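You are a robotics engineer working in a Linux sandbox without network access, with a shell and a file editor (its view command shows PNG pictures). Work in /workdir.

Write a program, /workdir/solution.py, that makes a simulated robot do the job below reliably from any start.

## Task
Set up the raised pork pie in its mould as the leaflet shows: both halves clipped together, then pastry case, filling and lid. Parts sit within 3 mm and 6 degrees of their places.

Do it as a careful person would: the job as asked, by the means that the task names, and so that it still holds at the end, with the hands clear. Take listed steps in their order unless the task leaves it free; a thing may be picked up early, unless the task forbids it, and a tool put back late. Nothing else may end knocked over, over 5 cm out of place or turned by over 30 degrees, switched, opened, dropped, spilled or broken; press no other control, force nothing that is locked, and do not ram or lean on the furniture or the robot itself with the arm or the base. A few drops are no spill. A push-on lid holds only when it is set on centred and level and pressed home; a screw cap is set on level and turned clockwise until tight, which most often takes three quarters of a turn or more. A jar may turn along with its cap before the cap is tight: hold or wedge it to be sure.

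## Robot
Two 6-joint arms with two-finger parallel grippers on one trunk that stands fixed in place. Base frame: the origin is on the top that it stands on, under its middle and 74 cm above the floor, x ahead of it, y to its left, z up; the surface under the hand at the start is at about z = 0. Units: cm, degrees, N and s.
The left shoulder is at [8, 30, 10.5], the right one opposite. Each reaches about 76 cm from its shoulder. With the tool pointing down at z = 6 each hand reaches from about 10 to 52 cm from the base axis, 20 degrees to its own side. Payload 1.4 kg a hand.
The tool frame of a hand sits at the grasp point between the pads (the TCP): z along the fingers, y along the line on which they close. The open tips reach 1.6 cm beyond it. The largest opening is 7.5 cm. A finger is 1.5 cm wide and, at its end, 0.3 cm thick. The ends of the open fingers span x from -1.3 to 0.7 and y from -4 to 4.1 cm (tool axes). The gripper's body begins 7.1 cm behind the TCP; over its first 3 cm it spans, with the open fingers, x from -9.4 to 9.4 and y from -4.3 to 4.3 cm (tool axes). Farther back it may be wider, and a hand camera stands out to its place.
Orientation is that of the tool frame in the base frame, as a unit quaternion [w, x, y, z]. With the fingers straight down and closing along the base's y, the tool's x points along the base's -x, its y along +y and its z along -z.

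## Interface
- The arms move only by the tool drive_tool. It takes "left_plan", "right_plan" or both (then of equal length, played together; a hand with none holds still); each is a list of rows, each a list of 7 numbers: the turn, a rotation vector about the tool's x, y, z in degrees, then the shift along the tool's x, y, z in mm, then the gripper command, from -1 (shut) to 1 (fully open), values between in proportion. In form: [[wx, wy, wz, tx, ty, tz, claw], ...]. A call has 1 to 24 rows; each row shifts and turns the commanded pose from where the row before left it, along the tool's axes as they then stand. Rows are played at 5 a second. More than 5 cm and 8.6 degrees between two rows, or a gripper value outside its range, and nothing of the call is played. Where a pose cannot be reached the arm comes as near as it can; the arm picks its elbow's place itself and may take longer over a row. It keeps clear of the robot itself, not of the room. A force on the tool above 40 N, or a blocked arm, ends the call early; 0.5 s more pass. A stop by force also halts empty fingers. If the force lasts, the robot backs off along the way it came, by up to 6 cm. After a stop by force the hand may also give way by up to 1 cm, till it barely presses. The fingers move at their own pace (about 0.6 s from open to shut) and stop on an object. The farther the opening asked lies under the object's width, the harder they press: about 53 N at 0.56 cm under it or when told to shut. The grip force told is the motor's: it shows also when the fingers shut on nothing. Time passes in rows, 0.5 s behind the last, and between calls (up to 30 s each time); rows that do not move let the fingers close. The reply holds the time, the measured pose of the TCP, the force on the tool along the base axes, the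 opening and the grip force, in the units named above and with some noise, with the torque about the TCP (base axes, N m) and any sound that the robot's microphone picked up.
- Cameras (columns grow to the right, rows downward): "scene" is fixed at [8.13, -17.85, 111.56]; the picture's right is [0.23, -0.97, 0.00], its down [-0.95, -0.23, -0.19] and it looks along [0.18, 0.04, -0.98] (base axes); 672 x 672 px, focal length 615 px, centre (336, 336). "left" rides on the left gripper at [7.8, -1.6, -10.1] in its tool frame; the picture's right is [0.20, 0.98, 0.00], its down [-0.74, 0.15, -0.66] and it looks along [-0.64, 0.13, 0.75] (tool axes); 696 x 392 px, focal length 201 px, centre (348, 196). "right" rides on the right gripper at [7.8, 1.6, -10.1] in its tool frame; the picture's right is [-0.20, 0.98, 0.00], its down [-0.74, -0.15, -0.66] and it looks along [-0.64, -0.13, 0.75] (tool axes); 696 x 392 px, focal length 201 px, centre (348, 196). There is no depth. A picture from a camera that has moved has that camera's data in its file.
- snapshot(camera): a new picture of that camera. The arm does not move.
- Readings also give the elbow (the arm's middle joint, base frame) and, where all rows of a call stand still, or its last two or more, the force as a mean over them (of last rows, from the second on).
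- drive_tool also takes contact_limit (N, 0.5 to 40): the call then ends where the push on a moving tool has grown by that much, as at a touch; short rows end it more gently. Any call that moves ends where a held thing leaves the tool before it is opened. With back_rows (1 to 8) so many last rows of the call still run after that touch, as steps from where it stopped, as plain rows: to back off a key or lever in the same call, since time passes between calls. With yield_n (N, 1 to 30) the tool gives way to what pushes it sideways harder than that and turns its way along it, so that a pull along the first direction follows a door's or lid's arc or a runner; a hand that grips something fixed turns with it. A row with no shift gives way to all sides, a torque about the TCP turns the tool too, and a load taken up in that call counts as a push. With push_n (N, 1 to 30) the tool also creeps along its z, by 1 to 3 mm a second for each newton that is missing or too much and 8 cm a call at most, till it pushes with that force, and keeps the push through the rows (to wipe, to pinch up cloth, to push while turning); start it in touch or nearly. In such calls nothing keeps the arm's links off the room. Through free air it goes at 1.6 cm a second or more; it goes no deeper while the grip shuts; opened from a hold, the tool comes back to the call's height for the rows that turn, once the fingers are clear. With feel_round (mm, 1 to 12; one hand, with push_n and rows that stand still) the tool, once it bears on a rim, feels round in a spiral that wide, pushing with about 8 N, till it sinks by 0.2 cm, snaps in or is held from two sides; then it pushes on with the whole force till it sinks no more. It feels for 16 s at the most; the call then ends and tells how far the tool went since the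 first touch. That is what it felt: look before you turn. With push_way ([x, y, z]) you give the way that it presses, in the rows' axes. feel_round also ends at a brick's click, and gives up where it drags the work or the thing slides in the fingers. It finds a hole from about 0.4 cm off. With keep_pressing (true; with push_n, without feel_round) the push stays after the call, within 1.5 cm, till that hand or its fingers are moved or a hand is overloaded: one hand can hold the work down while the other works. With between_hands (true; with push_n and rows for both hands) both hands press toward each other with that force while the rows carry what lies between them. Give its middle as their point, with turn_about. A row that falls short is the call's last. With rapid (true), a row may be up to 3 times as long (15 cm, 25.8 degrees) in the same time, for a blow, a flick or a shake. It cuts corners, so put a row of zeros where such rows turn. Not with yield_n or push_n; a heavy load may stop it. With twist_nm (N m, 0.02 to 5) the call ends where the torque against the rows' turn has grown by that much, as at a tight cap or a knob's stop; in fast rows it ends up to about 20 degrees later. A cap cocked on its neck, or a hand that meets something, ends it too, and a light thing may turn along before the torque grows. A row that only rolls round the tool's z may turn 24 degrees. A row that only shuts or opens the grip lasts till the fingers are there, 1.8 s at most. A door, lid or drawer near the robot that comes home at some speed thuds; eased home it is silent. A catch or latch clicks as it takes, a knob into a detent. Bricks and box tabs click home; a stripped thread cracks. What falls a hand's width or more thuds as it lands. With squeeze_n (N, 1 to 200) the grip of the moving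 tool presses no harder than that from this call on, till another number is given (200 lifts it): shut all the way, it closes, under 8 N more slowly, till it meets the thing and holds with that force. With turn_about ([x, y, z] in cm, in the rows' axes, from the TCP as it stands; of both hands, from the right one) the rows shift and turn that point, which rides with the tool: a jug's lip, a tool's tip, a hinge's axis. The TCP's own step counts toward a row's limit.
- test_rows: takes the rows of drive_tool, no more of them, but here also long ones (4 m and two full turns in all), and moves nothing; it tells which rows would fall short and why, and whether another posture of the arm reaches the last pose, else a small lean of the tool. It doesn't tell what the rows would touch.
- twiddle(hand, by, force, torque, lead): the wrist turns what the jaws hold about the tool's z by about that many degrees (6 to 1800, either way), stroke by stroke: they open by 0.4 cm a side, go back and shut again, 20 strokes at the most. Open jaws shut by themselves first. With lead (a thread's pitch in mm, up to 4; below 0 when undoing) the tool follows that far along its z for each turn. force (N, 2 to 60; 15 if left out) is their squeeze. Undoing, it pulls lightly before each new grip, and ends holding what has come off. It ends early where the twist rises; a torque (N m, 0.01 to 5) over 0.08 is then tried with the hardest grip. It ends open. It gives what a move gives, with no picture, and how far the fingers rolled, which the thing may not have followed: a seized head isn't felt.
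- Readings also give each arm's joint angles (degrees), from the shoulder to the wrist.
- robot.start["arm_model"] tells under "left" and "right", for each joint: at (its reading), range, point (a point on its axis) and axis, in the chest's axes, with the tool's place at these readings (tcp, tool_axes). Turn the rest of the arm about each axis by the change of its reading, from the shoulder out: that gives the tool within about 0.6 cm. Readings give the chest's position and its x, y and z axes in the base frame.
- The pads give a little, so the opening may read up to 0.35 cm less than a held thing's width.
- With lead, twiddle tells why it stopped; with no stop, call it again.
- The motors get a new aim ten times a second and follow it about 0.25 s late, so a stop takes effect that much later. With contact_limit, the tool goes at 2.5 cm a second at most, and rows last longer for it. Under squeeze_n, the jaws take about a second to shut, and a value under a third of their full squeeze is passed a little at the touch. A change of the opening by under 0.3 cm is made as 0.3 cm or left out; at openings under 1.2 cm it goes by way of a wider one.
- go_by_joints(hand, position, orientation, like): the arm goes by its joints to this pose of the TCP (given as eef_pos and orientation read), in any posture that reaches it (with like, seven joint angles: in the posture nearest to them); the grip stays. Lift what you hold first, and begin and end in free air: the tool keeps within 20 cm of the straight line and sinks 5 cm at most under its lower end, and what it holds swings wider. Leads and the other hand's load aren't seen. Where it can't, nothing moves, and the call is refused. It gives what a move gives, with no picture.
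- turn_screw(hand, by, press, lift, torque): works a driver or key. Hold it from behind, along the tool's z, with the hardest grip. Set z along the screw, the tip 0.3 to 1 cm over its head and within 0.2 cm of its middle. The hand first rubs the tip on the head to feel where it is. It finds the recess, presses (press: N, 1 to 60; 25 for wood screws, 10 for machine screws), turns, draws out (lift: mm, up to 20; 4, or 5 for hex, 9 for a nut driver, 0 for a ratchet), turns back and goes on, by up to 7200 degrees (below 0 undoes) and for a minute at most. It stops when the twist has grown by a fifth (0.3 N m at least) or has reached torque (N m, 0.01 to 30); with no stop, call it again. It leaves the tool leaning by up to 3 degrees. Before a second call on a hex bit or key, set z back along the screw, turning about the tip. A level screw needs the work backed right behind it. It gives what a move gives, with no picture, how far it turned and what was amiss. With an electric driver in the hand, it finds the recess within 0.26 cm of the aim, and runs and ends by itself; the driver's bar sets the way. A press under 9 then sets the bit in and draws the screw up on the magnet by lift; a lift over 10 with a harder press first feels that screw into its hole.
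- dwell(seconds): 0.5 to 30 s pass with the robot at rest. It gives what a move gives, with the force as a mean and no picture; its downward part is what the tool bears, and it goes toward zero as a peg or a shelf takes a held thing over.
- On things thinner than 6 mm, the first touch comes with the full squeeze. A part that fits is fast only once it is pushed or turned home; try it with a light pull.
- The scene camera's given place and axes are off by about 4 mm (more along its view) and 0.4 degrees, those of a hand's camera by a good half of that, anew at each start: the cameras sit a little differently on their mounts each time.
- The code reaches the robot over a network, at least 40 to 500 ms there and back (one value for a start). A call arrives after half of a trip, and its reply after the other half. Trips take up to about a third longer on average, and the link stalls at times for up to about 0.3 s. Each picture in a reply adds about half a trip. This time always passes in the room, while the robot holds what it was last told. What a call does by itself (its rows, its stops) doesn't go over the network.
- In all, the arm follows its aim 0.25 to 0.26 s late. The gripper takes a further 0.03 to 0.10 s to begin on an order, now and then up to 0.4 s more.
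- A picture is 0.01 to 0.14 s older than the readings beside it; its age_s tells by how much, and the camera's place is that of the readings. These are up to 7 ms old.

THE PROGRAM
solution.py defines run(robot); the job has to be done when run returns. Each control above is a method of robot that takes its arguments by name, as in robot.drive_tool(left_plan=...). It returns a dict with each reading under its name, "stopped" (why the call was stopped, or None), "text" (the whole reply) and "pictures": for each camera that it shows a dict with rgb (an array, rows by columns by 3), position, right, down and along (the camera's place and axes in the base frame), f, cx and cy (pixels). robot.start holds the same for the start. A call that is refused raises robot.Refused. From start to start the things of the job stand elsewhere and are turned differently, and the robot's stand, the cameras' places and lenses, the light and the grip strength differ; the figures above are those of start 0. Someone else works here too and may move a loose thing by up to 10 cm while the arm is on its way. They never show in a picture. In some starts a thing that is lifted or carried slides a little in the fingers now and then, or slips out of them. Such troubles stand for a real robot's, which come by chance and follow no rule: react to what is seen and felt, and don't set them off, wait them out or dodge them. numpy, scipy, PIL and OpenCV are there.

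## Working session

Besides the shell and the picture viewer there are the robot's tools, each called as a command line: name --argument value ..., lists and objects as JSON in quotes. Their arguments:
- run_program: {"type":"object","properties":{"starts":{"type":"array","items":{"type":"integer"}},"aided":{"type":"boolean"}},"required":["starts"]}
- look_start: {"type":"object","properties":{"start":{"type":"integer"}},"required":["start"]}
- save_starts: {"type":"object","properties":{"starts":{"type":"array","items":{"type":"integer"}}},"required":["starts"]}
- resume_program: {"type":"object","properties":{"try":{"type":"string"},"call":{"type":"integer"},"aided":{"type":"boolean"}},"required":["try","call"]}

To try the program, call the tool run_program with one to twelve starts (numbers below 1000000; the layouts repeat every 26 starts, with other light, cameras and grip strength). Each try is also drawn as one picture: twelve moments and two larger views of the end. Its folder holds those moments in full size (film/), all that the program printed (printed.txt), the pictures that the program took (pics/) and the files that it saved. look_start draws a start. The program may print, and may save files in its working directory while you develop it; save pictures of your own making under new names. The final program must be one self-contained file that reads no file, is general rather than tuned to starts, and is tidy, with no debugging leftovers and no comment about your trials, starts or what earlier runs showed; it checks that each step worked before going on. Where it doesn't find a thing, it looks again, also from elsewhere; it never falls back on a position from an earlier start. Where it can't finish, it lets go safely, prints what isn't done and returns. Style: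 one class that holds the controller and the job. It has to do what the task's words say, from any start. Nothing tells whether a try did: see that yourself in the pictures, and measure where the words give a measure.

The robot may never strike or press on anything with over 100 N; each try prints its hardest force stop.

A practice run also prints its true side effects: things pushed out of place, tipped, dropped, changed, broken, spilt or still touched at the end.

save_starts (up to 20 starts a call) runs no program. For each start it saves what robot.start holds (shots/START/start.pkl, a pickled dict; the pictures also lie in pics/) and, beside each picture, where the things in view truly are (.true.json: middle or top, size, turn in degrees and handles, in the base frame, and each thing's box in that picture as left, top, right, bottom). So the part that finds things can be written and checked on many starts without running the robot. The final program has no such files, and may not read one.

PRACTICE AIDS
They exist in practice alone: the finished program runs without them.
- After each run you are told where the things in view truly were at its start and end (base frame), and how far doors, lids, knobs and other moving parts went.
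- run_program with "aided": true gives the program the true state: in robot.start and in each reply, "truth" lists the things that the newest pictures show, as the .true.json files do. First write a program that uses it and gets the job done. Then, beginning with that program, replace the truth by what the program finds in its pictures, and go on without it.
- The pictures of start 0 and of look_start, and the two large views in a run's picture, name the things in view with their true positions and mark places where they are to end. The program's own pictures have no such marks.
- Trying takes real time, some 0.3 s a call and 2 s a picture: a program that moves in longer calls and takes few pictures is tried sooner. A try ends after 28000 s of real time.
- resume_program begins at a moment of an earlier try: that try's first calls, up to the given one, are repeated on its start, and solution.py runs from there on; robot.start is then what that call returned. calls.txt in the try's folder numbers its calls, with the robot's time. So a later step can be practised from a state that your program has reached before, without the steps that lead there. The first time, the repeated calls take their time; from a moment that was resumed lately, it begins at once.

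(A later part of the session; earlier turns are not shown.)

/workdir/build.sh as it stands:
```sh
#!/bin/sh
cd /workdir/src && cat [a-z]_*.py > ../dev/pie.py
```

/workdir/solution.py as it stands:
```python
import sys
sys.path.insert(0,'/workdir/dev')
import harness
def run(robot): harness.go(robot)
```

```bash
cd /workdir && cat src/d_see.py
```

```text
# ---------------------------------------------------------------- the job

PEGS = [shift(-13, -9.5, BOARD_TOP), shift(13, -9.5, BOARD_TOP)]  # on the board, as the clips stand
PLATE, BOSS, REST = 0.3, 0.4, 0.8  # heights of the base's plate, the boss on it and the lid's rest
LID_REST = shift(20, -0.5, BOARD_TOP + REST)
BOARD_POINTS = np.vstack([surface_points(solid(*pieces), spacing) for spacing, pieces in [
    (0.5, [block(x - 0.4, x + 0.4, -9.8, -9.2, 1.5, 3.5) for x in (-13, 13)]),
    (0.8, [[oval(3.6, 2.2, z, 12) + (20, -0.5, 0) for z in (1.5, 2.3)]]),
    (0.8, [block(-28, 28, y, y + 0.01, 1.49, 1.5) for y in (-14, 14)]),
    (0.8, [block(x, x + 0.01, -14, 14, 1.49, 1.5) for x in (-28, 28)])]])
POLE_POINTS, FOOT_POINTS, LINK_POINTS = (surface_points(cover, 2.0)
                                         for cover in (POLE, FOOT_COVER, LINK_COVER))
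PLACES = {HALF.name: shift(z=PLATE), CLIP.name: shift(x=6.15, z=PLATE),  # on the base, or opposite
          CASE.name: shift(z=PLATE + BOSS), FILLING.name: shift(z=PLATE + BOSS + 0.5),
          LID.name: shift(z=PLATE + BOSS + 5.6 - LID.mouth)}
RESTING = (0.6, 0.6, 0.03, 0.4, 0.4, 8)  # spreads of a pose: cm along and degrees about x, y, z
CLOSE = (0.3, 0.3, 0.04, 1, 1, 4)
LOOSE = (0.3, 0.3, 0.3, 4, 4, 4)
FLAT = (0.3, 0.3, 0.01, 0.05, 0.05, 3)
TURNING = (0.3, 0.3, 0.01, 0.05, 0.05, 10)
WIDE = (0.6, 0.6, 0.01, 0.05, 0.05, 5)
SNUG = (0.04, 0.04, 0.01, 0.05, 0.05, 0.5)
FIXED = np.full(6, 1e-3)
SURE, LIKELY = 0.3, 0.37  # ratings from which a thing counts as seen: where expected, and anywhere
NEAR, FAR, EXACT = (3, 2, 1.5, 1, 1, 1), (8, 6, 4, 3, 2, 1.5, 1, 1, 1), (1.5, 1, 1)  # edge searches, px


class Setback(Exception):
    """A step did not work; the job looks again and goes on from what it finds."""


class PieMaker:
    """Drives the two arms and does the job."""

    def __init__(self, robot):
        self.robot = robot
        self.gains = {camera: white_balance(picture['rgb'])
                      for camera, picture in robot.start['pictures'].items()}
        self.hands = [self.new_hand(side) for side in ('right', 'left')]
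        self.board = None
        self.tried_grips = []  # on the part that is next
        self.mirages = []  # (kind, place) of what a closer look did not bear out
        self.base = Record(kind=BASE, pose=None, placed=False)
        self.parts = [Record(kind=sort, pose=None, placed=False, tries=0, left_at=None, fell=None)
                      for sort in (HALF, HALF, CLIP, CLIP, CASE, FILLING, LID)]

    def new_hand(self, side):
        """An arm's state. True joints = read + offset; read joints settle at aim + sag."""
        start = self.robot.start
        hand = Record(side=side, arm=arm_geometry(start, side), offset=np.zeros(6), sag=np.zeros(6),
                      usual_sag=np.zeros(6), opening=7.5, part=None, sunk=False, bumped=False, mounts=[],
                      last_look=np.full(6, np.inf))
        self.take_readings(hand, start)
        hand.aim = hand.read.copy()
        camera = view_of(start['pictures'][side], self.gains[side])
        hand.mount = hand.given_mount = inv(hand.pose) @ camera.pose
        return hand

    def other(self, hand):
        return self.hands[hand is self.hands[0]]

    def take_readings(self, hand, reply):
        pose = frame(reply[hand.side + '_eef_pos'])
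        pose[:3, :3] = Rotation.from_quat(np.roll(reply[hand.side + '_orientation'], -1)).as_matrix()
        hand.read = joints_for(hand.arm, pose)
        hand.pose = tool_at(hand.arm, hand.read + hand.offset)
        hand.width = reply[hand.side + '_gripper_width']
        hand.force = np.array(reply[hand.side + '_force'])

    # ------------------------------------------------------------ seeing

    def snapshot(self, camera):
        return view_of(self.robot.snapshot(camera=camera)['pictures'][camera], self.gains[camera])

    def ground(self, points):
        """Height of the table, the board, the lid's rest or the base under each point."""
        heights = BOARD_TOP * (np.abs(apply(inv(self.board), points)[..., :2]) < (28, 14)).all(-1)
        heights += REST * (norm(apply(inv(self.board @ LID_REST), points)[..., :2] / (3.6, 2.2)) < 1)
        if self.base.pose is not None:
            on_base = apply(inv(self.base.pose), points)[..., :2]
            heights += PLATE * (np.abs(on_base) < (8, 4.5)).all(-1)
            heights += BOSS * (norm(on_base / (4.3, 2.9)) < 1)
        return heights

    def standing(self, leave_out=()):
        """The parts that are known and not in a hand."""
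        return [part for part in [self.base] + self.parts if part.pose is not None
                and not any(part is other for other in [*leave_out, *(h.part for h in self.hands)])]

    def robot_covers(self, looking=None):
        """Rough shapes of the arms and the camera's pole, for what they hide."""
        covers = [(POLE, np.eye(4))]
        for hand in self.hands:
            covers += self.arm_covers(hand, hand.read + hand.offset)[:2 if hand is looking else None]
        return covers

    def arm_covers(self, hand, joints):
        upper, fore, _, tool = links_at(hand.arm, joints)
        return ([(FOOT_COVER, frame(hand.arm.foot)), (LINK_COVER, upper), (LINK_COVER, fore)]
                + [(mesh, tool @ at) for mesh, at in self.hand_covers(hand)])

    @staticmethod
    def hand_covers(hand):
        return [(HAND_COVER, np.eye(4))] + [(cover, shift(y=side * (hand.width / 2 - 0.05)))
                                            for side, cover in FINGER_COVERS.items()]

    def focus(self, view, parts):
        """Lets all but these parts count as hiding what is behind them."""
        view.blockers = view.covers + [(part.kind.mesh, part.pose) for part in self.standing(parts)]
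        view.mask = None

    def find_board(self, view):
        """The red board's pose from a picture, or None."""
        red = cv2.morphologyEx((is_red(view.image) > 0.9).astype(np.uint8), cv2.MORPH_OPEN,
                               np.ones((7, 7)))
        count, labels, stats, _ = cv2.connectedComponentsWithStats(red)
        if count < 2:
            return None
        areas = stats[1:, cv2.CC_STAT_AREA]
        rows, columns = np.nonzero(np.isin(labels, 1 + np.flatnonzero(areas > 0.06 * areas.max())))
        rays = np.c_[(np.c_[columns, rows] - view.centre) / view.focal, np.ones(len(rows))]
        rays = rays @ view.pose[:3, :3].T
        points = view.pose[:3, 3] + rays * (BOARD_TOP - view.pose[2, 3]) / rays[:, 2:]
        centre, size, angle = cv2.minAreaRect(points[:, :2].astype(np.float32))
        angle = (angle + 90 * (size[0] < size[1])) % 180 - 180
        guesses = [frame((*centre, 0), (0, 0, angle + turn)) @ shift(x=x, y=y) for turn in (0, -4, 4)
                   for x in (0, max(size) / 2 - 28, 28 - max(size) / 2)
                   for y in (0, min(size) / 2 - 14, 14 - min(size) / 2)]
        bodies = [body(BOARD_ROUGH, guess, (3, 3, 1, 0.3, 0.3, 5)) for guess in guesses]
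        for one in bodies:
            fit(view, [one], (8, 6, 4, 3, 2, 1.5))
        best = max(bodies, key=lambda one: one.support)
        return levelled(best.pose, 0) if best.support > 0.25 else None

    def register(self, view, unsure):
        """Corrects the camera's pose by the board; gives the board's fit."""
        self.focus(view, [self.base] if self.base.pose is not None else [])
        reaches = np.maximum(2.5, unsure * np.array([16, 12, 9, 6, 4, 3]))
        fit(view, [body(BOARD_ROUGH, self.board, FIXED)], reaches, view.camera)
        board = body(BOARD, self.board, FIXED)
        fit(view, [board], (2, 1.5, 1), view.camera)
        return board

    def pin_down(self, view):
        """The board's long edges leave the camera free along them; the mould pins it down."""
        marks = [self.base] + [part for part in self.parts if part.placed]
        self.focus(view, marks)
        found, tries = view.pose, []
        for along in np.arange(-3, 3.1, 0.6):
            view.pose = view.camera.pose = frame(along * self.board[:3, 0]) @ found
            bodies = [body(part.kind.mesh, part.pose, SNUG) for part in marks]
            bodies.append(body(BOARD, self.board, FIXED))
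            fit(view, bodies, (4, 2.5, 1.5, 1), view.camera)
            merit = sum((one.agreement - 0.25).sum() for one in bodies)
            tries.append((merit - 3 * apart(found, view.pose)[0] ** 2, view.pose))
        view.pose = view.camera.pose = max(tries, key=lambda entry: entry[0])[1]

    def follow(self, view, parts, doubt, searches):
        """Fits parts along with the board and the camera, by the best of some edge searches."""
        self.focus(view, parts)
        start, tries = view.pose, []
        for reaches in searches:
            view.pose = view.camera.pose = start
            bodies = [body(part.kind.mesh, part.pose, doubt) for part in parts]
            bodies.append(body(BOARD, self.board, FIXED))
            fit(view, bodies, reaches, view.camera)
            tries.append((sum(one.support for one in bodies), view.pose, bodies))
        _, view.pose, bodies = max(tries, key=lambda entry: entry[0])
        view.camera.pose = view.pose
        for part, found in zip(parts, bodies):
            part.support, part.shown = found.support, found.shown
            if found.support > 0.25 and found.shown > 0.12:
                self.relocate(part, found.pose)

    def relocate(self, part, pose):
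        """Notes a new pose of a thing. What is in place goes with the base."""
        if part is self.base and part.pose is not None:
            for other in self.parts:
                if other.placed:
                    other.pose = pose @ inv(part.pose) @ other.pose
        part.pose = pose

    def scene_view(self, anew=False):
        view = self.snapshot('scene')
        view.blockers = view.covers = self.robot_covers()
        if anew:
            board = self.find_board(view)
            if board is None:
                raise Setback('the board is not in sight')
            self.board = board
        view.camera = body(BOARD, view.pose, (0.7, 0.7, 0.7, 0.5, 0.5, 0.5), view.pose)
        self.register(view, 0.4)
        return view

    def at_rest(self, sort, pose):
        """Where a thing that is let down at this pose comes to rest."""
        if sort is BASE:
            return levelled(pose, BOARD_TOP)
        for turn in range(5):
            if is_flat(pose):
                pose = laid_flat(pose, apply(pose, sort.centre))
            points = apply(pose, sort.points)
            ground = self.ground(points)
            lifts = ground - points[:, 2]
            pose = shift(z=lifts.max()) @ pose
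            if turn == 4 or (is_flat(pose) and np.ptp(ground) == 0):
                break
            centre = apply(pose, sort.centre)
            planes = ConvexHull(np.c_[points[:, :2] - centre[:2], lifts][lifts > lifts.max() - 2],
                                qhull_options='QJ').equations
            planes = planes[planes[:, 2] > 0.8]
            normal = planes[np.argmin(-planes[:, 3] / planes[:, 2]), :3] if len(planes) else UP
            if normal[2] > 0.9999:
                break
            pose = swung(pose, centre, UP, normal)
        return pose @ sort.flips[-1] if pose[2, 2] < -0.5 else pose

    def resting_fit(self, view, sort, guesses):
        """The best fit of a resting thing near one of the guesses, also tipped over the edge."""
        poses = []
        for guess in guesses:
            centre = apply(guess, sort.centre)
            flat = laid_flat(guess, centre)
            place = apply(inv(self.board), centre)[:2]
            outward = self.board[:3, :2] @ (np.sign(place) * (np.abs(place) > (26.5, 12.5)))
            for start in (flat, guess, frame(outward) @ flat, frame(-outward) @ flat):
                pose = self.at_rest(sort, start)
                if all(np.dot(apart(pose, other), (2, 0.25)) > 1 for other in poses):
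                    poses.append(pose)
        fits = sorted((rated_fit(view, sort, pose, RESTING, 0.7) for pose in poses),
                      key=lambda found: -found.rating)
        poses = [self.at_rest(sort, found.pose) for found in fits[:3]]
        return max((rated_fit(view, sort, pose, FLAT if is_flat(pose) else CLOSE, 0.35)
                    for pose in poses), key=lambda found: found.rating)

    def search(self, view, part, centre, radius):
        """Looks for a part all round a point; gives its best fit, or None."""
        spots = apply(self.board, [(3.625 * x, 3.75 * y, 0) for x in range(-14, 15)
                                   for y in range(-8, 5)])
        spots = spots[(spots[:, 0] > 8) & (np.abs(spots - centre)[:, :2] < radius + 2).all(1)]
        spots[:, 2] = self.ground(spots)
        self.focus(view, [part])
        spots = spots[in_sight(view, spots + (0, 0, 3), view.covers)]
        if not len(spots):
            return None
        view.mask, best = unexplained(view, view.blockers, self.board), None
        for spacing in (3.6, 1.2):
            guesses = likely_poses(view, part.kind, spots, spacing, self.at_rest,
                                   8 if radius > 8 else 4)
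            guesses = [pose for pose in guesses if not self.is_mirage(part.kind, pose)]
            if not guesses:
                break
            found = self.resting_fit(view, part.kind, guesses)
            best = found if not best or found.rating > best.rating else best
            if best.rating > 0.55:
                break
            spots = np.vstack([apply(pose, part.kind.centre) + square_grid(1.2, 1.2)
                               for pose in guesses[:3 if radius > 8 else 1]])
            spots[:, 2] = self.ground(spots)
        return best

    def is_mirage(self, sort, pose):
        return any(other is sort and norm(apply(pose, sort.centre) - place) < 2.5
                   for other, place in self.mirages)

    def first_guess(self, part):
        """Where the board has a place for a part, else None."""
        if part.kind is CLIP:
            return self.board @ PEGS[part is self.parts[3]]
        if part.kind is LID:
            return self.board @ LID_REST
        return self.board @ shift(z=BOARD_TOP) if part.kind is BASE else None

    def take_stock(self, view):
        """Checks everything in a picture, and searches for what is missing."""
        loose = [part for part in [self.base] + self.parts[::-1] if not part.placed]
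        for part in loose:
            guess = part.pose if part.pose is not None else self.first_guess(part)
            if guess is None:
                continue
            self.focus(view, [part])
            found = rated_fit(view, part.kind, guess, RESTING, 0.4)
            if found.rating >= SURE:
                if part.pose is None or apart(part.pose, found.pose)[0] > 0.8:
                    self.relocate(part, found.pose)
            elif found.shown > 0.7:
                part.pose = None
        for part in loose:
            if part.pose is None:
                found = self.search(view, part, self.board[:3, 3], 44)
                if found and found.rating >= LIKELY:
                    part.pose = found.pose
        for part in self.parts:
            if part.placed and part.kind is not FILLING:
                self.check_stay(view, part)

    def check_stay(self, view, part):
        """Takes a placed part to be loose again if it shows better somewhere else."""
        self.focus(view, [part])
        here = rated_fit(view, part.kind, part.pose, FLAT, 0.2)
        stray = self.search(view, part, part.pose[:3, 3], 14) if here.support < 0.55 else None
        if (stray and stray.rating > max(0.4, 1.2 * here.support)
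                and norm(apply(stray.pose - part.pose, part.kind.centre)) > 1):
            print(f'The {part.kind.name} seems to have left its place.')
            part.placed = False

    def look(self, hand, *stages):
        """Takes a picture from a hand, and updates the hand and what it holds.

        Each stage, given as (parts, doubt, searches), then updates the poses of those parts.
        """
        view = self.snapshot(hand.side)
        view.pose = hand.pose @ hand.mount
        view.covers = self.robot_covers(looking=hand)
        if hand.part is None and hand.width > 5 and len(hand.mounts) < 5:
            self.calibrate_mount(hand, view)
        view.riders = [(mesh, inv(hand.mount) @ at) for mesh, at in self.hand_covers(hand)]
        if hand.part:
            self.check_hold(hand, view)
            view.riders.append((hand.mesh, inv(hand.mount) @ hand.hold))
        unsure = 0.25 + 0.75 * ramp(np.abs(hand.read - hand.last_look).max(), 3, 40)
        view.camera = body(BOARD, view.pose, unsure * np.array([1, 1, 1, 3.5, 3.5, 3.5]),
                           hand.pose @ shift(z=-13))
        if self.register(view, unsure).support > SURE:
            hand.last_look = hand.read
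        if unsure > 0.5 and self.base.pose is not None and norm((hand.pose - self.base.pose)[:2, 3]) < 11:
            self.pin_down(view)
        for parts, doubt, searches in stages:
            if parts:
                self.follow(view, parts, doubt, searches)
        self.locate(hand, view.pose @ inv(hand.mount))
        return view

    @staticmethod
    def locate(hand, pose):
        """Notes where the tool truly is."""
        hand.pose, hand.offset = pose, joints_for(hand.arm, pose) - hand.read

    def watch_mould(self, hand, anew=False):
        """Looks from a hand at the base, and at the halves and the case if they are on it."""
        self.look(hand, ([self.base], WIDE, [NEAR, FAR]) if anew else ([self.base], FLAT, [NEAR]),
                  ([self.base] + self.placed(HALF) + self.placed(CASE), SNUG, [EXACT]))

    @staticmethod
    def on_its_own(part):
        """The stage of a look that follows one loose part."""
        return [part], FLAT if is_flat(part.pose) else CLOSE, [NEAR, FAR]

    def calibrate_mount(self, hand, view):
        """Finds where the camera sits on the hand from the outlines of the open fingers."""
        view.pose = hand.given_mount
        fingers = [body(FINGERS[side], shift(y=side * hand.width / 2), FIXED)
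                   for side in (1, -1)]
        view.blockers = [(HAND_COVER, shift(z=1.9))]
        fit(view, fingers, (4, 3, 2, 1.5, 1, 1),
            body(BOARD, view.pose, (0.15, 0.1, 0.3, 0.1, 0.1, 0.1), view.pose))
        if min(finger.support for finger in fingers) > 0.4:
            hand.mounts.append(view.pose[:3, 3])
            hand.mount = hand.given_mount.copy()
            hand.mount[:3, 3] = np.median(hand.mounts, axis=0)
        view.pose = hand.pose @ hand.mount

    def check_hold(self, hand, view):
        """Measures how the part sits in the fingers, where it may have twisted or slid down."""
        sort, pads = hand.part.kind, hand.pose @ shift(x=-0.5, z=0.8)
        view.blockers = [(part.kind.mesh, part.pose) for part in self.standing()]
        if sort.squeeze < 10:
            hand.mesh = squashed(sort.mesh, hand.grasp[1, :3], (hand.width + 0.08) / hand.grip.width)

        def attempt(origin, drop=0.0, swing=0.0, roll=0.0, twist=(0, 0, 0)):
            slide = frame(-drop * self.way_out(hand.pose)) @ pads @ spin(y=swing) @ inv(pads)
            slide = turned_about(slide, pads[:3, 3], roll * self.way_out(hand.pose))
            held = body(hand.mesh, slide @ origin.guess, sort.play, pads,
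                        start=pads @ spin(*twist) @ inv(pads) @ slide @ origin.pose)
            fit(view, [held], (2.5, 1.5, 1, 1))
            held.slip = origin.slip + abs(drop) + abs(swing) / 4 + abs(roll) / 8
            strain = rotvec(inv(pads) @ held.pose @ inv(held.guess) @ pads) / sort.play[3:]
            telling = 0.15 + ramp(np.abs(held.rates[:, 2]), 1, 6)
            held.merit = (telling @ (held.agreement - 0.2) * (0.93 if held.slip else 1)
                          - 0.8 * held.slip - 0.3 * strain @ strain)
            return held

        def best(origin, changes):
            return max([origin] + [attempt(origin, **change) for change in changes],
                       key=lambda held: held.merit)

        drops = [dict(drop=drop) for drop in (-0.3, 0.25, -0.6, 0.5, 0.75, 1, 1.25, 1.5, 1.8)]
        twists = [dict(twist=sign * turn) for turn in np.diag(sort.play[3:]) for sign in (1.3, -1.3)]
        if sort in (CASE, FILLING):
            twists += [dict(roll=-5.5), dict(roll=5.5)]
        held = attempt(Record(guess=hand.pose @ hand.grasp, pose=hand.pose @ hand.hold, slip=0))
        held = best(held, twists if hand.sunk else twists + drops)
        if (hand.bumped or held.slip) and not hand.sunk and sort is not FILLING:
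            held = best(held, [dict(swing=swing, drop=drop) for swing in (-12, -8, -4, 4, 8, 12)
                               for drop in (0, -0.3)])
        held = best(held, twists if hand.sunk else twists + drops[:2])
        hand.support = held.support
        if held.support > 0.2:
            hand.hold, hand.grasp = inv(hand.pose) @ held.pose, inv(hand.pose) @ held.guess

    def is_at_mould(self, part):
        return part is not self.base and np.less(self.misfit(part), (3, 25)).all()

    def seated_fit(self, view, part):
        """The best fit of a part that is in its place, where it is half hidden, or perched above."""
        sort, place = part.kind, self.place_near(part.kind, part.pose)
        starts = [levelled(part.pose, place[2, 3]), place]
        starts += [place @ shift(x, y) for x, y in ((0.3, 0), (-0.3, 0), (0, 0.3), (0, -0.3))]
        down = max((rated_fit(view, sort, start, FLAT, 0.2) for start in starts),
                   key=lambda found: found.support)
        perched = max((rated_fit(view, sort, shift(z=up) @ down.pose, LOOSE, 0.4)
                       for up in (0.7, 1.5, 2.5)), key=lambda found: found.support)
        found = perched if perched.support > max(1.3 * down.support, 0.42) else down
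        found.rating = found.support + (0.3 * tint_share(view, sort, found.pose)
                                        if sort is FILLING else 0.1)
        return found

    def facing_fit(self, view, part, pose):
        """The best fit of a clip, whose outline is much the same however it is turned."""
        known = self.first_guess(part) if part.left_at is None else part.left_at

        def merit(found):
            gap, angle = apart(known, found.pose)
            return found.support + clip_looks(view, found.pose) + 0.15 * (gap < 1 and angle < 15)

        if tilt(pose) < 45:
            turn = heading(known) - heading(pose)
            poses = [pose @ spin(z=turn + yaw) for yaw in range(0, 360, 20)]
        else:
            poses = [pose @ end @ spin(z=roll) for end in (np.eye(4), shift(z=5.6) @ spin(y=180))
                     for roll in range(0, 360, 90)]
            poses = [shift(z=apply(pose, CLIP.mesh.corners)[:, 2].min()
                           - apply(other, CLIP.mesh.corners)[:, 2].min()) @ other for other in poses]
        return max((rated_fit(view, CLIP, other, TURNING, 0.3) for other in poses), key=merit)

    def inspect(self, hand, part):
        """Finds a part in a close picture, also if it has been moved."""
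        sort, at_mould = part.kind, self.is_at_mould(part)
        view = self.look(hand, ([self.base] if at_mould else [], FLAT, [NEAR]))
        self.focus(view, [part])
        found = first = (self.seated_fit(view, part) if at_mould
                         else self.resting_fit(view, sort, [part.pose]))
        for radius, enough in ((3, 0.5), (0, 0.4), (12, 0.4)):
            if found.rating < enough:
                other = (self.search(view, part, part.pose[:3, 3], radius) if radius else
                         rated_fit(view, sort, part.pose, LOOSE, 0.6))
                if other and other.rating > 1.15 * found.rating:
                    found = other
        if found.rating < SURE:
            self.give_up_on(part, 'is not where it was')
        self.relocate(part, found.pose)
        if found is not first or not at_mould:
            if sort is CLIP:
                part.pose = self.facing_fit(view, part, part.pose).pose
            self.follow(view, *self.on_its_own(part))
            self.locate(hand, view.pose @ inv(hand.mount))
        return view

    def give_up_on(self, part, reason):
        """Drops what was taken for a part, so that the next search looks elsewhere first."""
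        self.mirages.append((part.kind, apply(part.pose, part.kind.centre)))
        part.pose = None
        raise Setback(f'the {part.kind.name} {reason}')
```

```bash
cd /workdir && cat dev/t_plan.py && cat dev/t_lying.py && cat dev/harness.py && cat tools/sum.sh tools/log.sh
```

```text
import sys,pickle,json,time,glob
from dbg import *
class Fake:
    def __init__(s,st):s.start=st
def truth_pose(kind,t,board):
    R=spin(z=t['yaw']);c=np.array(t['centre']);mid=kind.mesh.middle.copy()
    if kind is LID:mid[2]=1.4
    if t['tilt']>55: R=R@spin(x=90)
    elif t['tilt']>3:
        l=apply(inv(board),c);d=np.array([np.sign(l[0]),0,0]) if abs(l[0])-28>abs(l[1])-14 else np.array([0,np.sign(l[1]),0]);d=board[:3,:3]@d
        R=frame(turn=np.cross([0,0,1],d)*t['tilt'])@R
    return frame(c)@R@frame(-mid)
def world(s):
    st=pickle.load(open(f'../shots/{s}/start.pkl','rb'));th=json.load(open(f'../shots/{s}/pics/000_scene.true.json'))['things']
    m=PieMaker(Fake(st));lid=[t for t in th if 'lid' in t['name']][0]['centre'];m.board=frame((lid[0]+.5,lid[1]+20,0),(0,0,-90));m.base.pose=m.board@shift(z=1.5)
    for p in m.parts:
        t=[t for t in th if t['name']==p.kind.name][0];th.remove(t);p.pose=truth_pose(p.kind,t,m.board)
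        if 3<t['tilt']<55:
            c=[m.at_rest(p.kind,frame((dx,dy,0))@p.pose) for dx in(-.3,0,.3) for dy in(-.3,0,.3)];p.pose=min(c,key=lambda q:abs(tilt(q)-t['tilt']))
    for h in m.hands:
        b=math.copysign(100,h.arm.foot[1]);h.pose=frame(h.arm.foot,(0,0,b))@shift(x=27,z=6)@POINTING_DOWN;h.read=joints_for(h.arm,h.pose)
    return m
if __name__=='__main__':
  for s in map(int,sys.argv[1:]):
    m=world(s);out=[];t=time.time()
    for p in m.parts:
        for k in range(3):
            w=m.choose_take(p)
            if not w:out.append(p.kind.name.split()[1]+' FAIL');p.pose=m.seats(p)[0];break
            out.append(f"{p.kind.name.split()[1]}:{w.hand.side[0]}{w.cost:.0f}"+('*' if w.seat is None else ''))
            if w.seat is not None:p.pose=w.seat;break
            p.pose=levelled(m.good_stopover(p,w.hand,w.grip,inv(w.grip.pose)),1.5)
        p.placed=True
    print(s,'%.0fs'%(time.time()-t),*out,flush=True)
from t_plan import *
rng=np.random.default_rng(1)
for s in map(int,sys.argv[1:]):
    m=world(s);out=[];t=time.time()
    for p in m.parts[:2]:p.pose=m.seats(p)[0];p.placed=True
    p=m.parts[2]
    for k in range(5):
        while True:
            P=m.at_rest(CLIP,m.board@frame((rng.uniform(-20,20),rng.uniform(-15,4),0),(0,0,rng.uniform(0,360)))@spin(y=90)@spin(z=90*rng.integers(4)))
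            O=m.obstacles(m.hands[0],[p]);O=O[O[:,2]>1.7]
            if tilt(P)>80 and box_gap(CLIP.mesh.corners.min(0,keepdims=True),CLIP.mesh.corners.max(0,keepdims=True),apply(inv(P),O))>.3:break
        p.pose=P;o=''
        for i in range(4):
            w=m.choose_take(p)
            if not w:o+='FAIL'+str(apply(inv(m.board),apply(P,CLIP.centre)).round());break
            o+=w.hand.side[0]+('S' if w.seat is not None else 't' if w.grip.rest is not None else 'u')
            if w.seat is not None:break
            p.pose=m.good_stopover(p,w.hand,w.grip,inv(w.grip.pose))
        out.append(o)
    print(s,'%.0fs'%(time.time()-t),*out,flush=True)
"""dev only: records replies, logs what the controller does, saves overlays."""
import pickle,traceback,time,os,zlib
from dbg import *
import pie
class Rec:
    def __init__(s,robot):s.r=robot;s.start=robot.start;s.Refused=robot.Refused;s.calls=[];s.truth=robot.start.get('truth');s.last=robot.start
    def __getattr__(s,n):
        def f(**k):
            r=getattr(s.r,n)(**k);s.calls.append((n,k,r));s.truth=r.get('truth') or s.truth
            if 'clock' in r:s.last=r
            return r
        return f
class Replay:
    class Refused(Exception):pass
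    def __init__(s,path):s.start,s.log=pickle.load(open(path,'rb'));s.i=0
    def __getattr__(s,n):
        def f(**k):
            if s.i>=len(s.log):raise SystemExit('end of log')
            m,k0,r=s.log[s.i];s.i+=1
            if m!=n or k.get('camera')!=k0.get('camera'):raise SystemExit(f'diverged at {s.i}')
            return r
        return f
def f6(T):return '[%.2f %.2f %.2f|%.1f %.1f %.1f]'%(*T[:3,3],*rotvec(T))
def nm(p):return p.kind.name.split()[1]
class Dev(pie.PieMaker):
    def __init__(s,robot,out='.'):
        s.out=out;s.f=open(out+'/dev.log','w');s.depth=0;s.n=0;s.states=[];os.makedirs(out+'/ov',exist_ok=True);super().__init__(robot)
    def say(s,*a):print('%3d'%len(s.robot.calls),' '*s.depth,*a,file=s.f,flush=True)
    def save(s,v,items,text):
        v=pie.Record(**{**vars(v),'mask':None});k=len(s.robot.calls);cv2.imwrite(f'{s.out}/ov/{k:03d}.jpg',draw(v,items,2,None,f'{k} {text}')[...,::-1],[1,92])
    def look(s,hand,*stages):
        before=hand.pose;s.view=None;watched=[p for ps,*_ in stages for p in ps];g=hand.part and hand.grasp
        try:return super().look(hand,*stages)
        finally:
            v=s.view;t=f'look {hand.side[0]} fix {norm(hand.pose[:3,3]-before[:3,3]):.2f} brd {s.bs:.2f}';T=s.robot.truth
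            def err(kind,pose):
                e=T and vs_truth(s,pie.Record(kind=kind,pose=pose),T)
                return ' e(%.1f %.1f %.1f %.0f %d/%d)'%(*e[0],e[1],*e[2]) if e else ''
            items=[(BOARD,s.board,(0,255,255))]+[(p.kind.mesh,p.pose) for p in watched if p.pose is not None]
            if hand.part:
                t+=f' held {hand.support:.2f} at {f6(inv(s.base.pose)@hand.pose@hand.hold)}{err(hand.part.kind,hand.pose@hand.hold)} Fz{hand.force[2]}';items.append((hand.mesh,hand.pose@hand.hold,(0,0,255)))
                if hand.grasp is not g:t+=' SLID'+f6(hand.grasp@inv(g))
            for p in watched:
                if p.pose is None:continue
                q=inv(s.base.pose if p.placed else s.board)@p.pose
                t+=f' {nm(p)} {getattr(p,"support",0):.2f}/{getattr(p,"shown",0):.1f}[%.2f %.2f %.1f]'%(*q[:2,3],heading(q))+(err(p.kind,p.pose) if not hand.part and p is watched[-1] else '')
            s.say(t)
            if v is not None:s.save(v,items,'')
            s.states.append(dict(call=len(s.robot.calls),side=hand.side,cam=hand.pose@hand.mount,tool=hand.pose,width=hand.width,board=s.board,held=hand.part and (nm(hand.part),hand.pose@hand.hold),grasp=g,parts=[(nm(p),p.pose,p.placed) for p in s.standing()]))
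    def snapshot(s,c):s.view=super().snapshot(c);return s.view
    bs=0
    def register(s,*a,**k):r=super().register(*a,**k);s.bs=r.support;return r
    def inspect(s,hand,part):
        r=super().inspect(hand,part);e=s.robot.truth and vs_truth(s,part,s.robot.truth)
        s.say('inspect',nm(part),'%.2f'%s.rating,f6(inv(s.board)@part.pose),'e(%.1f %.1f %.1f %.0f %d/%d)'%(*e[0],e[1],*e[2]) if e else '');s.save(s.view,[(BOARD,s.board,(0,255,255)),(part.kind.mesh,part.pose)],'inspect');return r
    def seated_fit(s,v,p):r=super().seated_fit(v,p);s.rating=r.rating;p.support=r.support;return r
    def resting_fit(s,*a):r=super().resting_fit(*a);s.rating=r.rating;return r
    def check_unmoved(s,v,p):
        super().check_unmoved(v,p);s.say('UNMOVED' if p.placed else 'SETBACK moved','s%.2f'%p.support,f6(inv(s.base.pose)@p.pose))
    def take_stock(s,v):
        super().take_stock(v);t=[]
        for p in [s.base]+s.parts:
            if p.placed:continue
            e=p.pose is not None and s.robot.truth and vs_truth(s,p,s.robot.truth)
            if p.pose is None:t.append(nm(p)+' MISSING')
            elif e and (norm(e[0])>1.4 or abs(e[1])>8 or abs(e[2][0]-e[2][1])>9):t.append(f'{nm(p)} off {e[0].round(0)} {e[1]:.0f} {e[2]}')
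        s.say('stock',*t);s.save(v,[(BOARD,s.board,(0,255,255))]+[(p.kind.mesh,p.pose) for p in s.standing()],'stock')
    def choose_take(s,part):
        t=super().choose_take(part)
        if not t:s.say('take',nm(part),'NONE');return t
        s.say('take',nm(part),t.hand.side,'%.1f'%t.cost,f6(t.on_part@POINTING_DOWN),'aside' if t.seat is None else '',joints_for(t.hand.arm,part.pose@t.on_part).round());return t
    def nudge(s,hand,turn,*a,**k):
        r=hand.read;super().nudge(hand,turn,*a,**k);s.say(' nudge',' '.join('J%d %.2f(%+.2f)'%(i+1,turn[i],hand.read[i]-r[i]-turn[i]) for i in range(6) if turn[i] or abs(hand.read[i]-r[i])>.15))
    def glide(s,hand,*goals,**k):
        super().glide(hand,*goals,**k);s.say(' glide',hand.side[0],len(goals),goals[-1][:3,3].round(),'miss',hand.pose[:3,3]-goals[-1][:3,3])
    def set_fingers(s,hand,o,*a,**k):
        super().set_fingers(hand,o,*a,**k);s.say('fingers',round(o,2),'->',hand.width,s.robot.last[hand.side+'_grasp_force'],'N')
    def back_off(s):
        import sys;s.say('SETBACK',sys.exc_info()[1]);super().back_off()
    def check_stay(s,v,part):
        s.focus(v,[part]);a=rated_fit(v,part.kind,part.pose,FLAT,.2).support;b=s.search(v,part,part.pose[:3,3],14) if a<.55 else None
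        s.say(' stay',nm(part),'%.2f'%a,b and '%.2f at %.1f'%(b.rating,norm(apply(b.pose-part.pose,part.kind.centre))));super().check_stay(v,part)
    def is_seated(s,part):
        r=super().is_seated(part)
        if s.is_at_mould(part):s.say('SEATED',nm(part),part.placed,'s%.2f'%getattr(part,'support',0),'%.2f %.1f'%s.misfit(part),f6(inv(s.base.pose)@part.pose),'TRUE',true_on_base(s.robot.truth))
        return r
    def play(s,hand,aims,**k):
        super().play(hand,aims,**k)
        for line in s.robot.last['text'].split('\n'):
            if any(w in line.lower() for w in('sound','heard','microphone','short','click','thud')):s.say('!!',line[:200])
def go(robot,out='.',main=None):
    r=Rec(robot);m=Dev(r,out)
    try:main(m) if main else m.run()
    except Exception as e:
        m.say(traceback.format_exc());print('FAILED',repr(e)[:300])
    finally:
        if not isinstance(robot,Replay):pickle.dump((r.start,r.calls),open(out+'/calls.pkl','wb'))
        pickle.dump(m.states,open(out+'/states.pkl','wb'))
#!/bin/sh
# sum.sh RUNNO : setbacks and seats of each try
for d in /workdir/runs/$1*/; do echo "== $(basename $d) $(tail -1 $d/dev.log | cut -c1-4)"; grep -h "SETBACK\|SEATED\|Error\|!!\|stock .*\(MISS\|off\)" $d/dev.log | sed 's/  */ /g; s/SEATED \([a-z]*\) True/\1/; s/-0\.0\([] |)]\)/0\1/g; s/0\.0\([] |)]\)/0\1/g;s/\([^0-9]\)0\./\1./g; s/a move was stopped: stopped in//; s/; the commanded pose.*//;s/array//g' | awk '{ if ($0 ~ /TRUE/ && $2!="lid") { n=substr($2,1,3); if ($2=="SEATED") n=substr($3,1,3); split($0,a,"TRUE"); s=""; r=a[2]; while (match(r, n "\\([^)]*\\)")) { s=s " " substr(r,RSTART+3,RLENGTH-3); r=substr(r,RSTART+RLENGTH)}; print a[1] "T" s } else print }' | cut -c1-${W:-220}; done
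#!/bin/sh
# log.sh run from to : compact log
awk -v a=${2:-0} -v b=${3:-99999} '$1>=a && $1<=b' runs/$1*/dev.log | grep -v "${SKIP:-glide\|nudge\|stay}" | sed 's/look \([rl]\) fix/\1/; s/ brd//; s/  */ /g; s/-0\.0\([] |)]\)/0\1/g; s/0\.0\([] |)]\)/0\1/g;s/\([^0-9]\)0\./\1./g' | cut -c1-${W:-200}
```

```bash
cd /workdir && ./build.sh && cd dev && export OMP_NUM_THREADS=1 && (python3 t_plan.py $(seq 0 12) > /tmp/p1.txt 2>&1 & python3 t_plan.py $(seq 13 25) > /tmp/p2.txt 2>&1; wait; cat /tmp/p1.txt /tmp/p2.txt)
```

```text
0 0s half:r2 half:r2 clip:r3 clip:r3 case:r4 filling:r1* filling:r3 lid:r2
1 0s half:l4 half:l2 clip:r2 clip:r1* clip:l3 case:r2 filling:r2 lid:r2
2 0s half:r2 half:r2 clip:r4 clip:r3 case:r3 filling:r5* filling:r3 lid:r2
3 0s half:r2 half:r4 clip:r3 clip:r3 case:r3 filling:r3* filling:r3 lid:r2
4 0s half:r2 half:r3 clip:r4 clip:r3 case:r5 filling:r1* filling:r4 lid:r2
5 0s half:r2 half:r3 clip:r4 clip:r2 case:r3 filling:r1* filling:r3 lid:r2
6 0s half:l2 half:l4 clip:l3 clip:r1* clip:r5 case:r3 filling:r3 lid:r2
7 0s half:l2 half:r4 clip:r2 clip:r1* clip:r3 case:r2 filling:r2* filling:r2 lid:r2
8 0s half:r2 half:r2 clip:r4 clip:r3 case:r3 filling:r11* filling:r3 lid:r2
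9 0s half:l2 half:l4 clip:l3 clip:r1* clip:l4 case:r3 filling:r1* filling:r3 lid:r2
10 0s half:r2 half:r2 clip:r4 clip:r3 case:r4 filling:r3 lid:r2
11 0s half:r2 half:r2 clip:r3 clip:r3 case:r3 filling:r1* filling:r4 lid:r2
12 0s half:r2 half:r4 clip:r3 clip:r3 case:r3 filling:r1* filling:r3 lid:r2
13 0s half:r4 half:r2 clip:r4 clip:r3 case:r4 filling:r1* filling:r4 lid:r2
14 0s half:r2 half:r2 clip:r3 clip:r3 case:r3 filling:r4 lid:r2
15 0s half:l2 half:l2 clip:l3 clip:r1* clip:l4 case:r5 filling:r1* filling:r3 lid:r2
16 0s half:r2 half:r2 clip:r3 clip:r3 case:r4 filling:r16* filling:r3 lid:r2
17 0s half:l3 half:l10 clip:r3 clip:r1* clip:l3 case:r4 filling:r1* filling:r3 lid:r2
18 0s half:l2 half:l9 clip:r3 clip:r1* clip:l3 case:r4 filling:r1* filling:r3 lid:r2
19 0s half:l2 half:l2 clip:l3 clip:r1* clip:l4 case:r3 filling:r1* filling:r3 lid:r2
20 0s half:r4 half:r2 clip:r4 clip:r3 case:r4 filling:r2* filling:r3 lid:r2
21 1s half:l1* half:r2 half:r5 clip:r3 clip:r1* clip:l3 case:r4 filling:r1* filling:r3 lid:r2
22 0s half:r2 half:r2 clip:r3 clip:r3 case:r4 filling:r1* filling:r3 lid:r2
23 0s half:l3 half:l4 clip:r3 clip:r1* clip:l3 case:r3 filling:r1* filling:l3 lid:r2
24 0s half:r1* half:r2 half:r3 clip:r4 clip:r3 case:r4 filling:r1* filling:r3 lid:r2
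25 0s half:r2 half:r2 clip:r4 clip:r3 case:r5 filling:r1* filling:r3 lid:r2
```

```bash
cd /workdir && cp dev/pie.py solution.py
```

```text
(no output)
```

run_program --starts '[7,11]'

```text
start 7: the program ran to its end; ended at 3640 s after 493 calls; force stops 0; side effects: none; picture: runs/029_start7/film.png
truly, at the start (base frame, cm): mould half middle [26.4, 23.6, 4.1], turned -142.0 degrees; mould half middle [40.1, 11.4, 4.1], turned -125.0 degrees; mould clip middle [19.5, 11.0, 4.3], turned -90.0 degrees; mould clip middle [19.5, -15.0, 4.3], turned -90.0 degrees; pastry case middle [41.1, -15.1, 4.3], turned -10.0 degrees; pork filling middle [20.8, -31.3, 3.2], turned -105.0 degrees; pastry lid middle [28.5, -22.0, 3.7], turned -90.0 degrees; pork pie leaflet middle [59.7, -6.5, 13.3], turned -88.0 degrees; mould base middle [29.0, -2.0, 1.9], turned -90.0 degrees; red prep board middle [29.0, -2.0, 1.8], turned -90.0 degrees
truly, at the end (base frame, cm): mould half middle [32.7, -3.7, 4.4], turned -88.0 degrees; mould half middle [29.3, -3.8, 4.4], turned 92.0 degrees; mould clip middle [31.2, -9.9, 4.6], turned -88.0 degrees; mould clip middle [30.8, 2.5, 4.6], turned 92.0 degrees; pastry case middle [30.9, -3.6, 5.0], turned 88.0 degrees; pork filling middle [20.8, -31.3, 3.2], turned -106.0 degrees; pastry lid middle [28.5, -22.0, 3.7], turned -90.0 degrees
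Setback: a move was stopped: stopped in row 2 (right hand): the held thing left the tool; the commanded pose is now the measured one.
Setback: the pastry case is not in sight.
The mould clip seems to have left its place.
Setback: the pastry case is not in sight.
Setback: the mould clip is not where it was.
Setback: the mould clip cannot be reached.
Setback: the pastry case is not where it was.
Setback: the pastry case is not in sight.
Setback: the pastry case is not in sight.
Setback: the pastry case is not where it was.
Setback: the pastry case is not in sight.
Setback: the pastry case is not where it was.
Setback: the pastry case is not in sight.
Not in place: pastry case, pork filling, pastry lid.

start 11: the program crashed; ended at 653 s after 240 calls; force stops 0; side effects: gm clip0 is still touched; picture: runs/029_start11/film.png
truly, at the start (base frame, cm): mould half middle [27.2, -3.0, 4.1], turned -90.0 degrees; mould half middle [42.9, -18.6, 4.1], turned 95.0 degrees; mould clip middle [19.5, -9.0, 4.3], turned -90.0 degrees; mould clip middle [19.5, -35.0, 4.3], turned -90.0 degrees; pastry case middle [38.2, -38.2, 4.3], turned 165.0 degrees; pork filling middle [15.7, -42.1, 3.6], turned 149.0 degrees; pastry lid middle [28.5, -42.0, 3.7], turned -90.0 degrees; mould base middle [29.0, -22.0, 1.9], turned -90.0 degrees; red prep board middle [29.0, -22.0, 1.8], turned -90.0 degrees
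truly, at the end (base frame, cm): mould half middle [31.8, -22.2, 4.4], turned -99.0 degrees; mould half middle [28.0, -21.7, 4.4], turned 86.0 degrees; mould clip middle [29.4, -17.6, 17.4], turned 91.0 degrees; mould clip middle [19.5, -35.0, 4.3], turned -90.0 degrees; pastry case middle [38.2, -38.2, 4.3], turned 165.0 degrees; pork filling middle [15.7, -42.1, 3.6], turned 149.0 degrees; mould base middle [29.6, -21.8, 1.9], turned -92.0 degrees; red prep board middle [29.0, -22.0, 1.8], turned -90.0 degrees; pork pie leaflet middle [57.3, -24.9, 13.3], turned -93.0 degrees
Setback: the mould half has slipped out.
Setback: the mould half has slipped out.
Setback: the mould clip is 0.3 cm and 1 degrees off its place.
Setback: the mould base is not where it was.
Traceback (most recent call last):
  File "solution.py", line 1983, in run
    PieMaker(robot).run()
    ~~~~~~~~~~~~~~~~~~~^^
  File "solution.py", line 1975, in run
    self.attempt(self.step)
    ~~~~~~~~~~~~^^^^^^^^^^^
  File "solution.py", line 1963, in attempt
    action()
    ~~~~~~^^
  File "solution.py", line 1930, in step
    self.put_aside(hand)
    ~~~~~~~~~~~~~~^^^^^^
  File "solution.py", line 1765, in put_aside
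    release = self.good_stopover(part, hand, hand.grip, hand.hold)
  File "solution.py", line 1627, in good_stopover
    if (self.straight_way(part, rest, obstacles, margin=8, rolls=(0,)) if grip.rest is None
        ~~~~~~~~~~~~~~~~~^^^^^^^^^^^^^^^^^^^^^^^^^^^^^^^^^^^^^^^^^^^^^
  File "solution.py", line 1616, in straight_way
    for way in self.ways_to_seat(part, pose, **choice):
               ~~~~~~~~~~~~~~~~~^^^^^^^^^^^^^^^^^^^^^^
  File "solution.py", line 1564, in ways_to_seat
    sort, seats, ways = part.kind, self.seats(part), []
                                   ~~~~~~~~~~^^^^^^
  File "solution.py", line 1502, in seats
    middle = self.middle_of([guide.pose for guide in guides])
  File "solution.py", line 1493, in middle_of
    poses = [inv(self.base.pose) @ pose for pose in poses]
             ~~~^^^^^^^^^^^^^^^^
  File "solution.py", line 48, in inv
    inverse[:3, :3] = pose[:3, :3].T
                      ~~~~^^^^^^^^
TypeError: 'NoneType' object is not subscriptable
```

View /workdir/runs/029_start7/film.png

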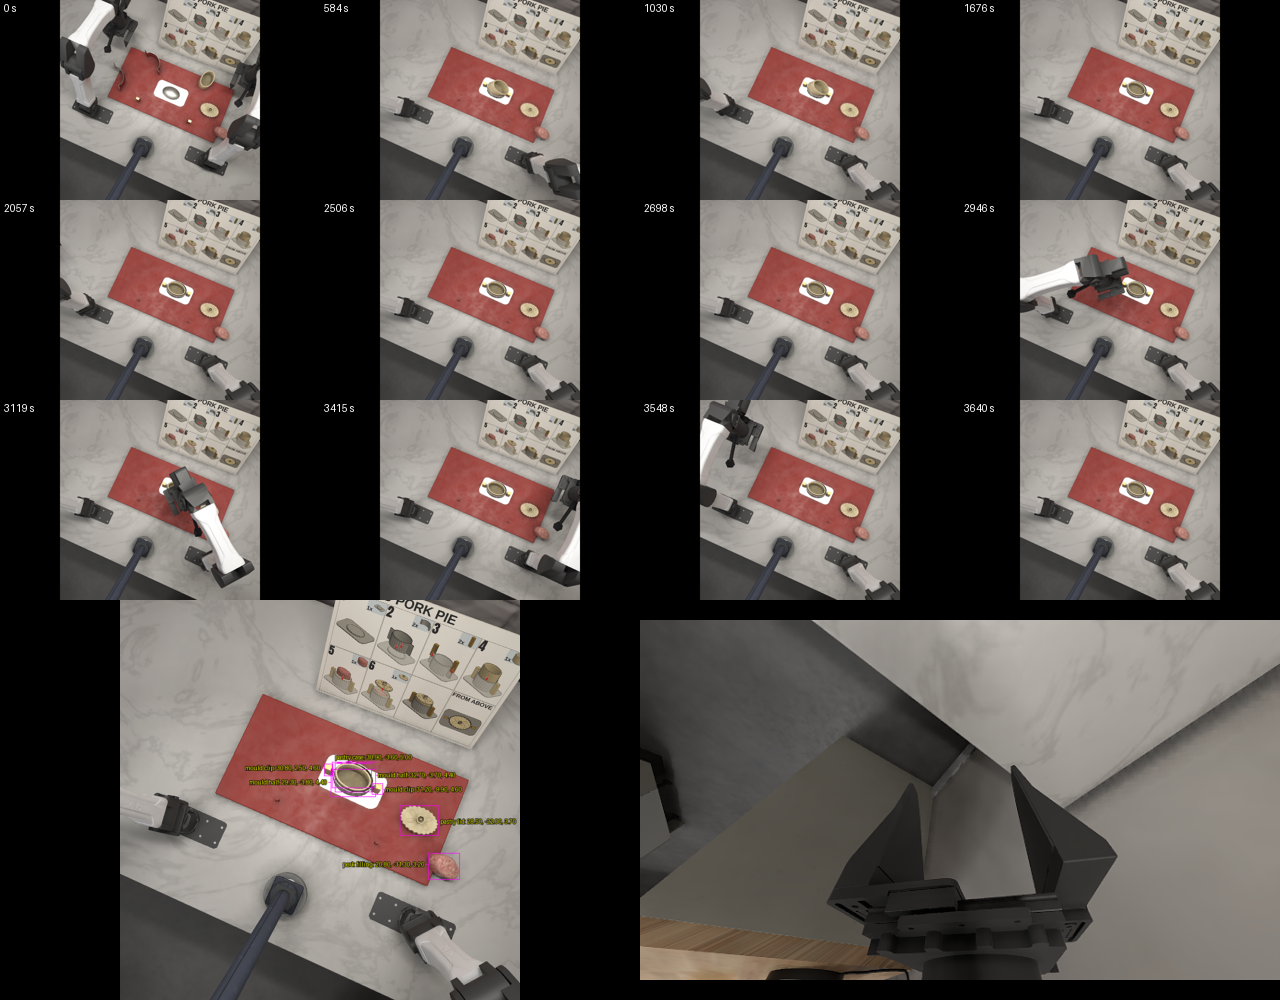

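View /workdir/runs/029_start11/film.png

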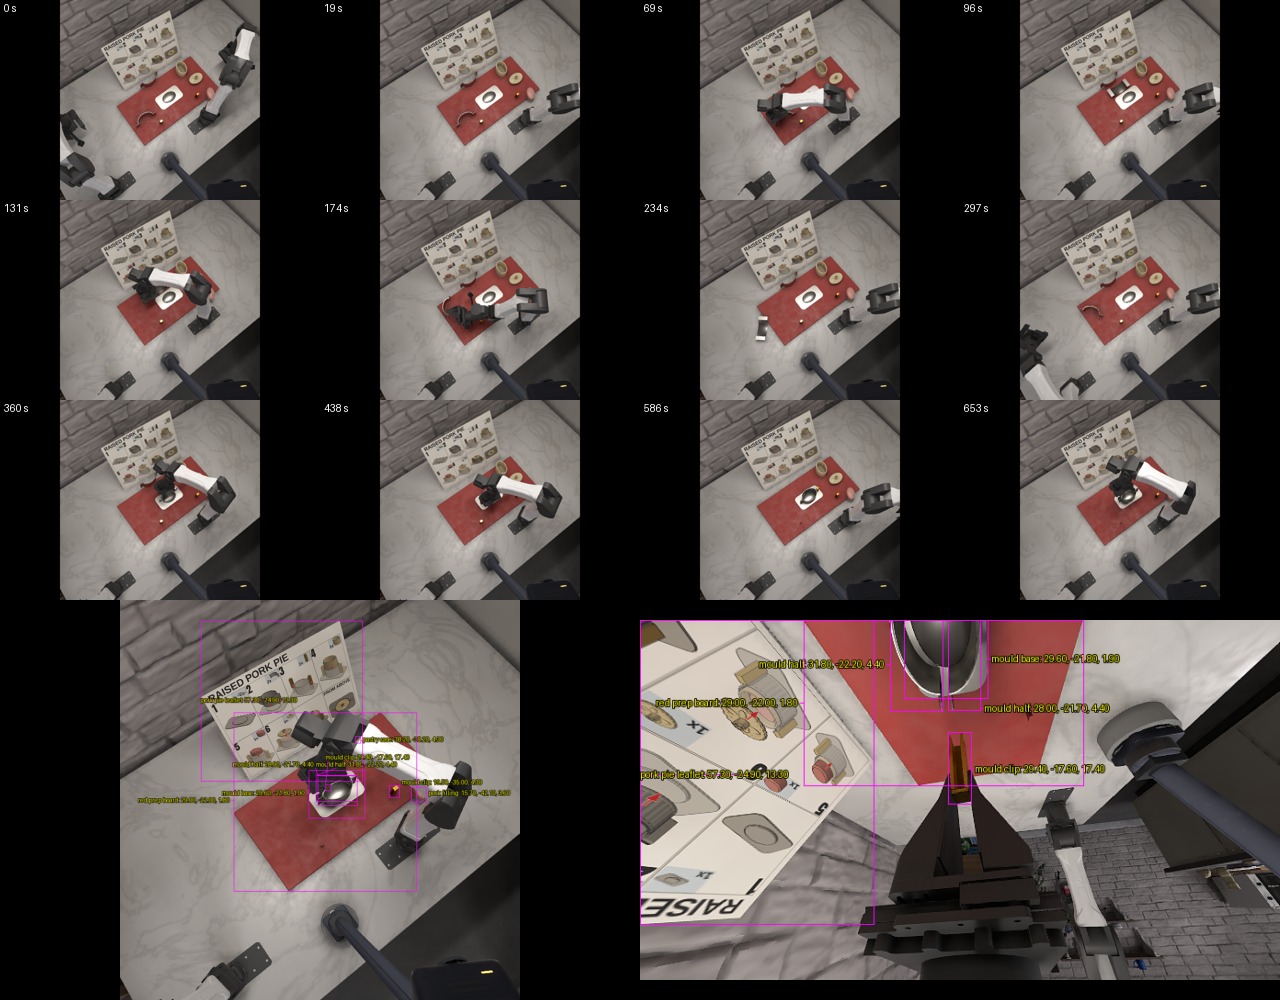

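```bash
cd /workdir && ls runs/029_start7 && ls runs/029_start7/pics | wc -l && head -5 runs/029_start7/calls.txt | cut -c1-300 && grep -n "left the tool" runs/029_start7/calls.txt | cut -c1-300; grep -n "left the tool" runs/029_start11/calls.txt | cut -c1-300
```

```text
calls.txt
film
film.png
pics
printed.txt
solution.py
442
1 0.1 s snapshot
2 5.8 s drive_tool
3 9.4 s drive_tool
4 14.8 s drive_tool
5 17.8 s drive_tool
```

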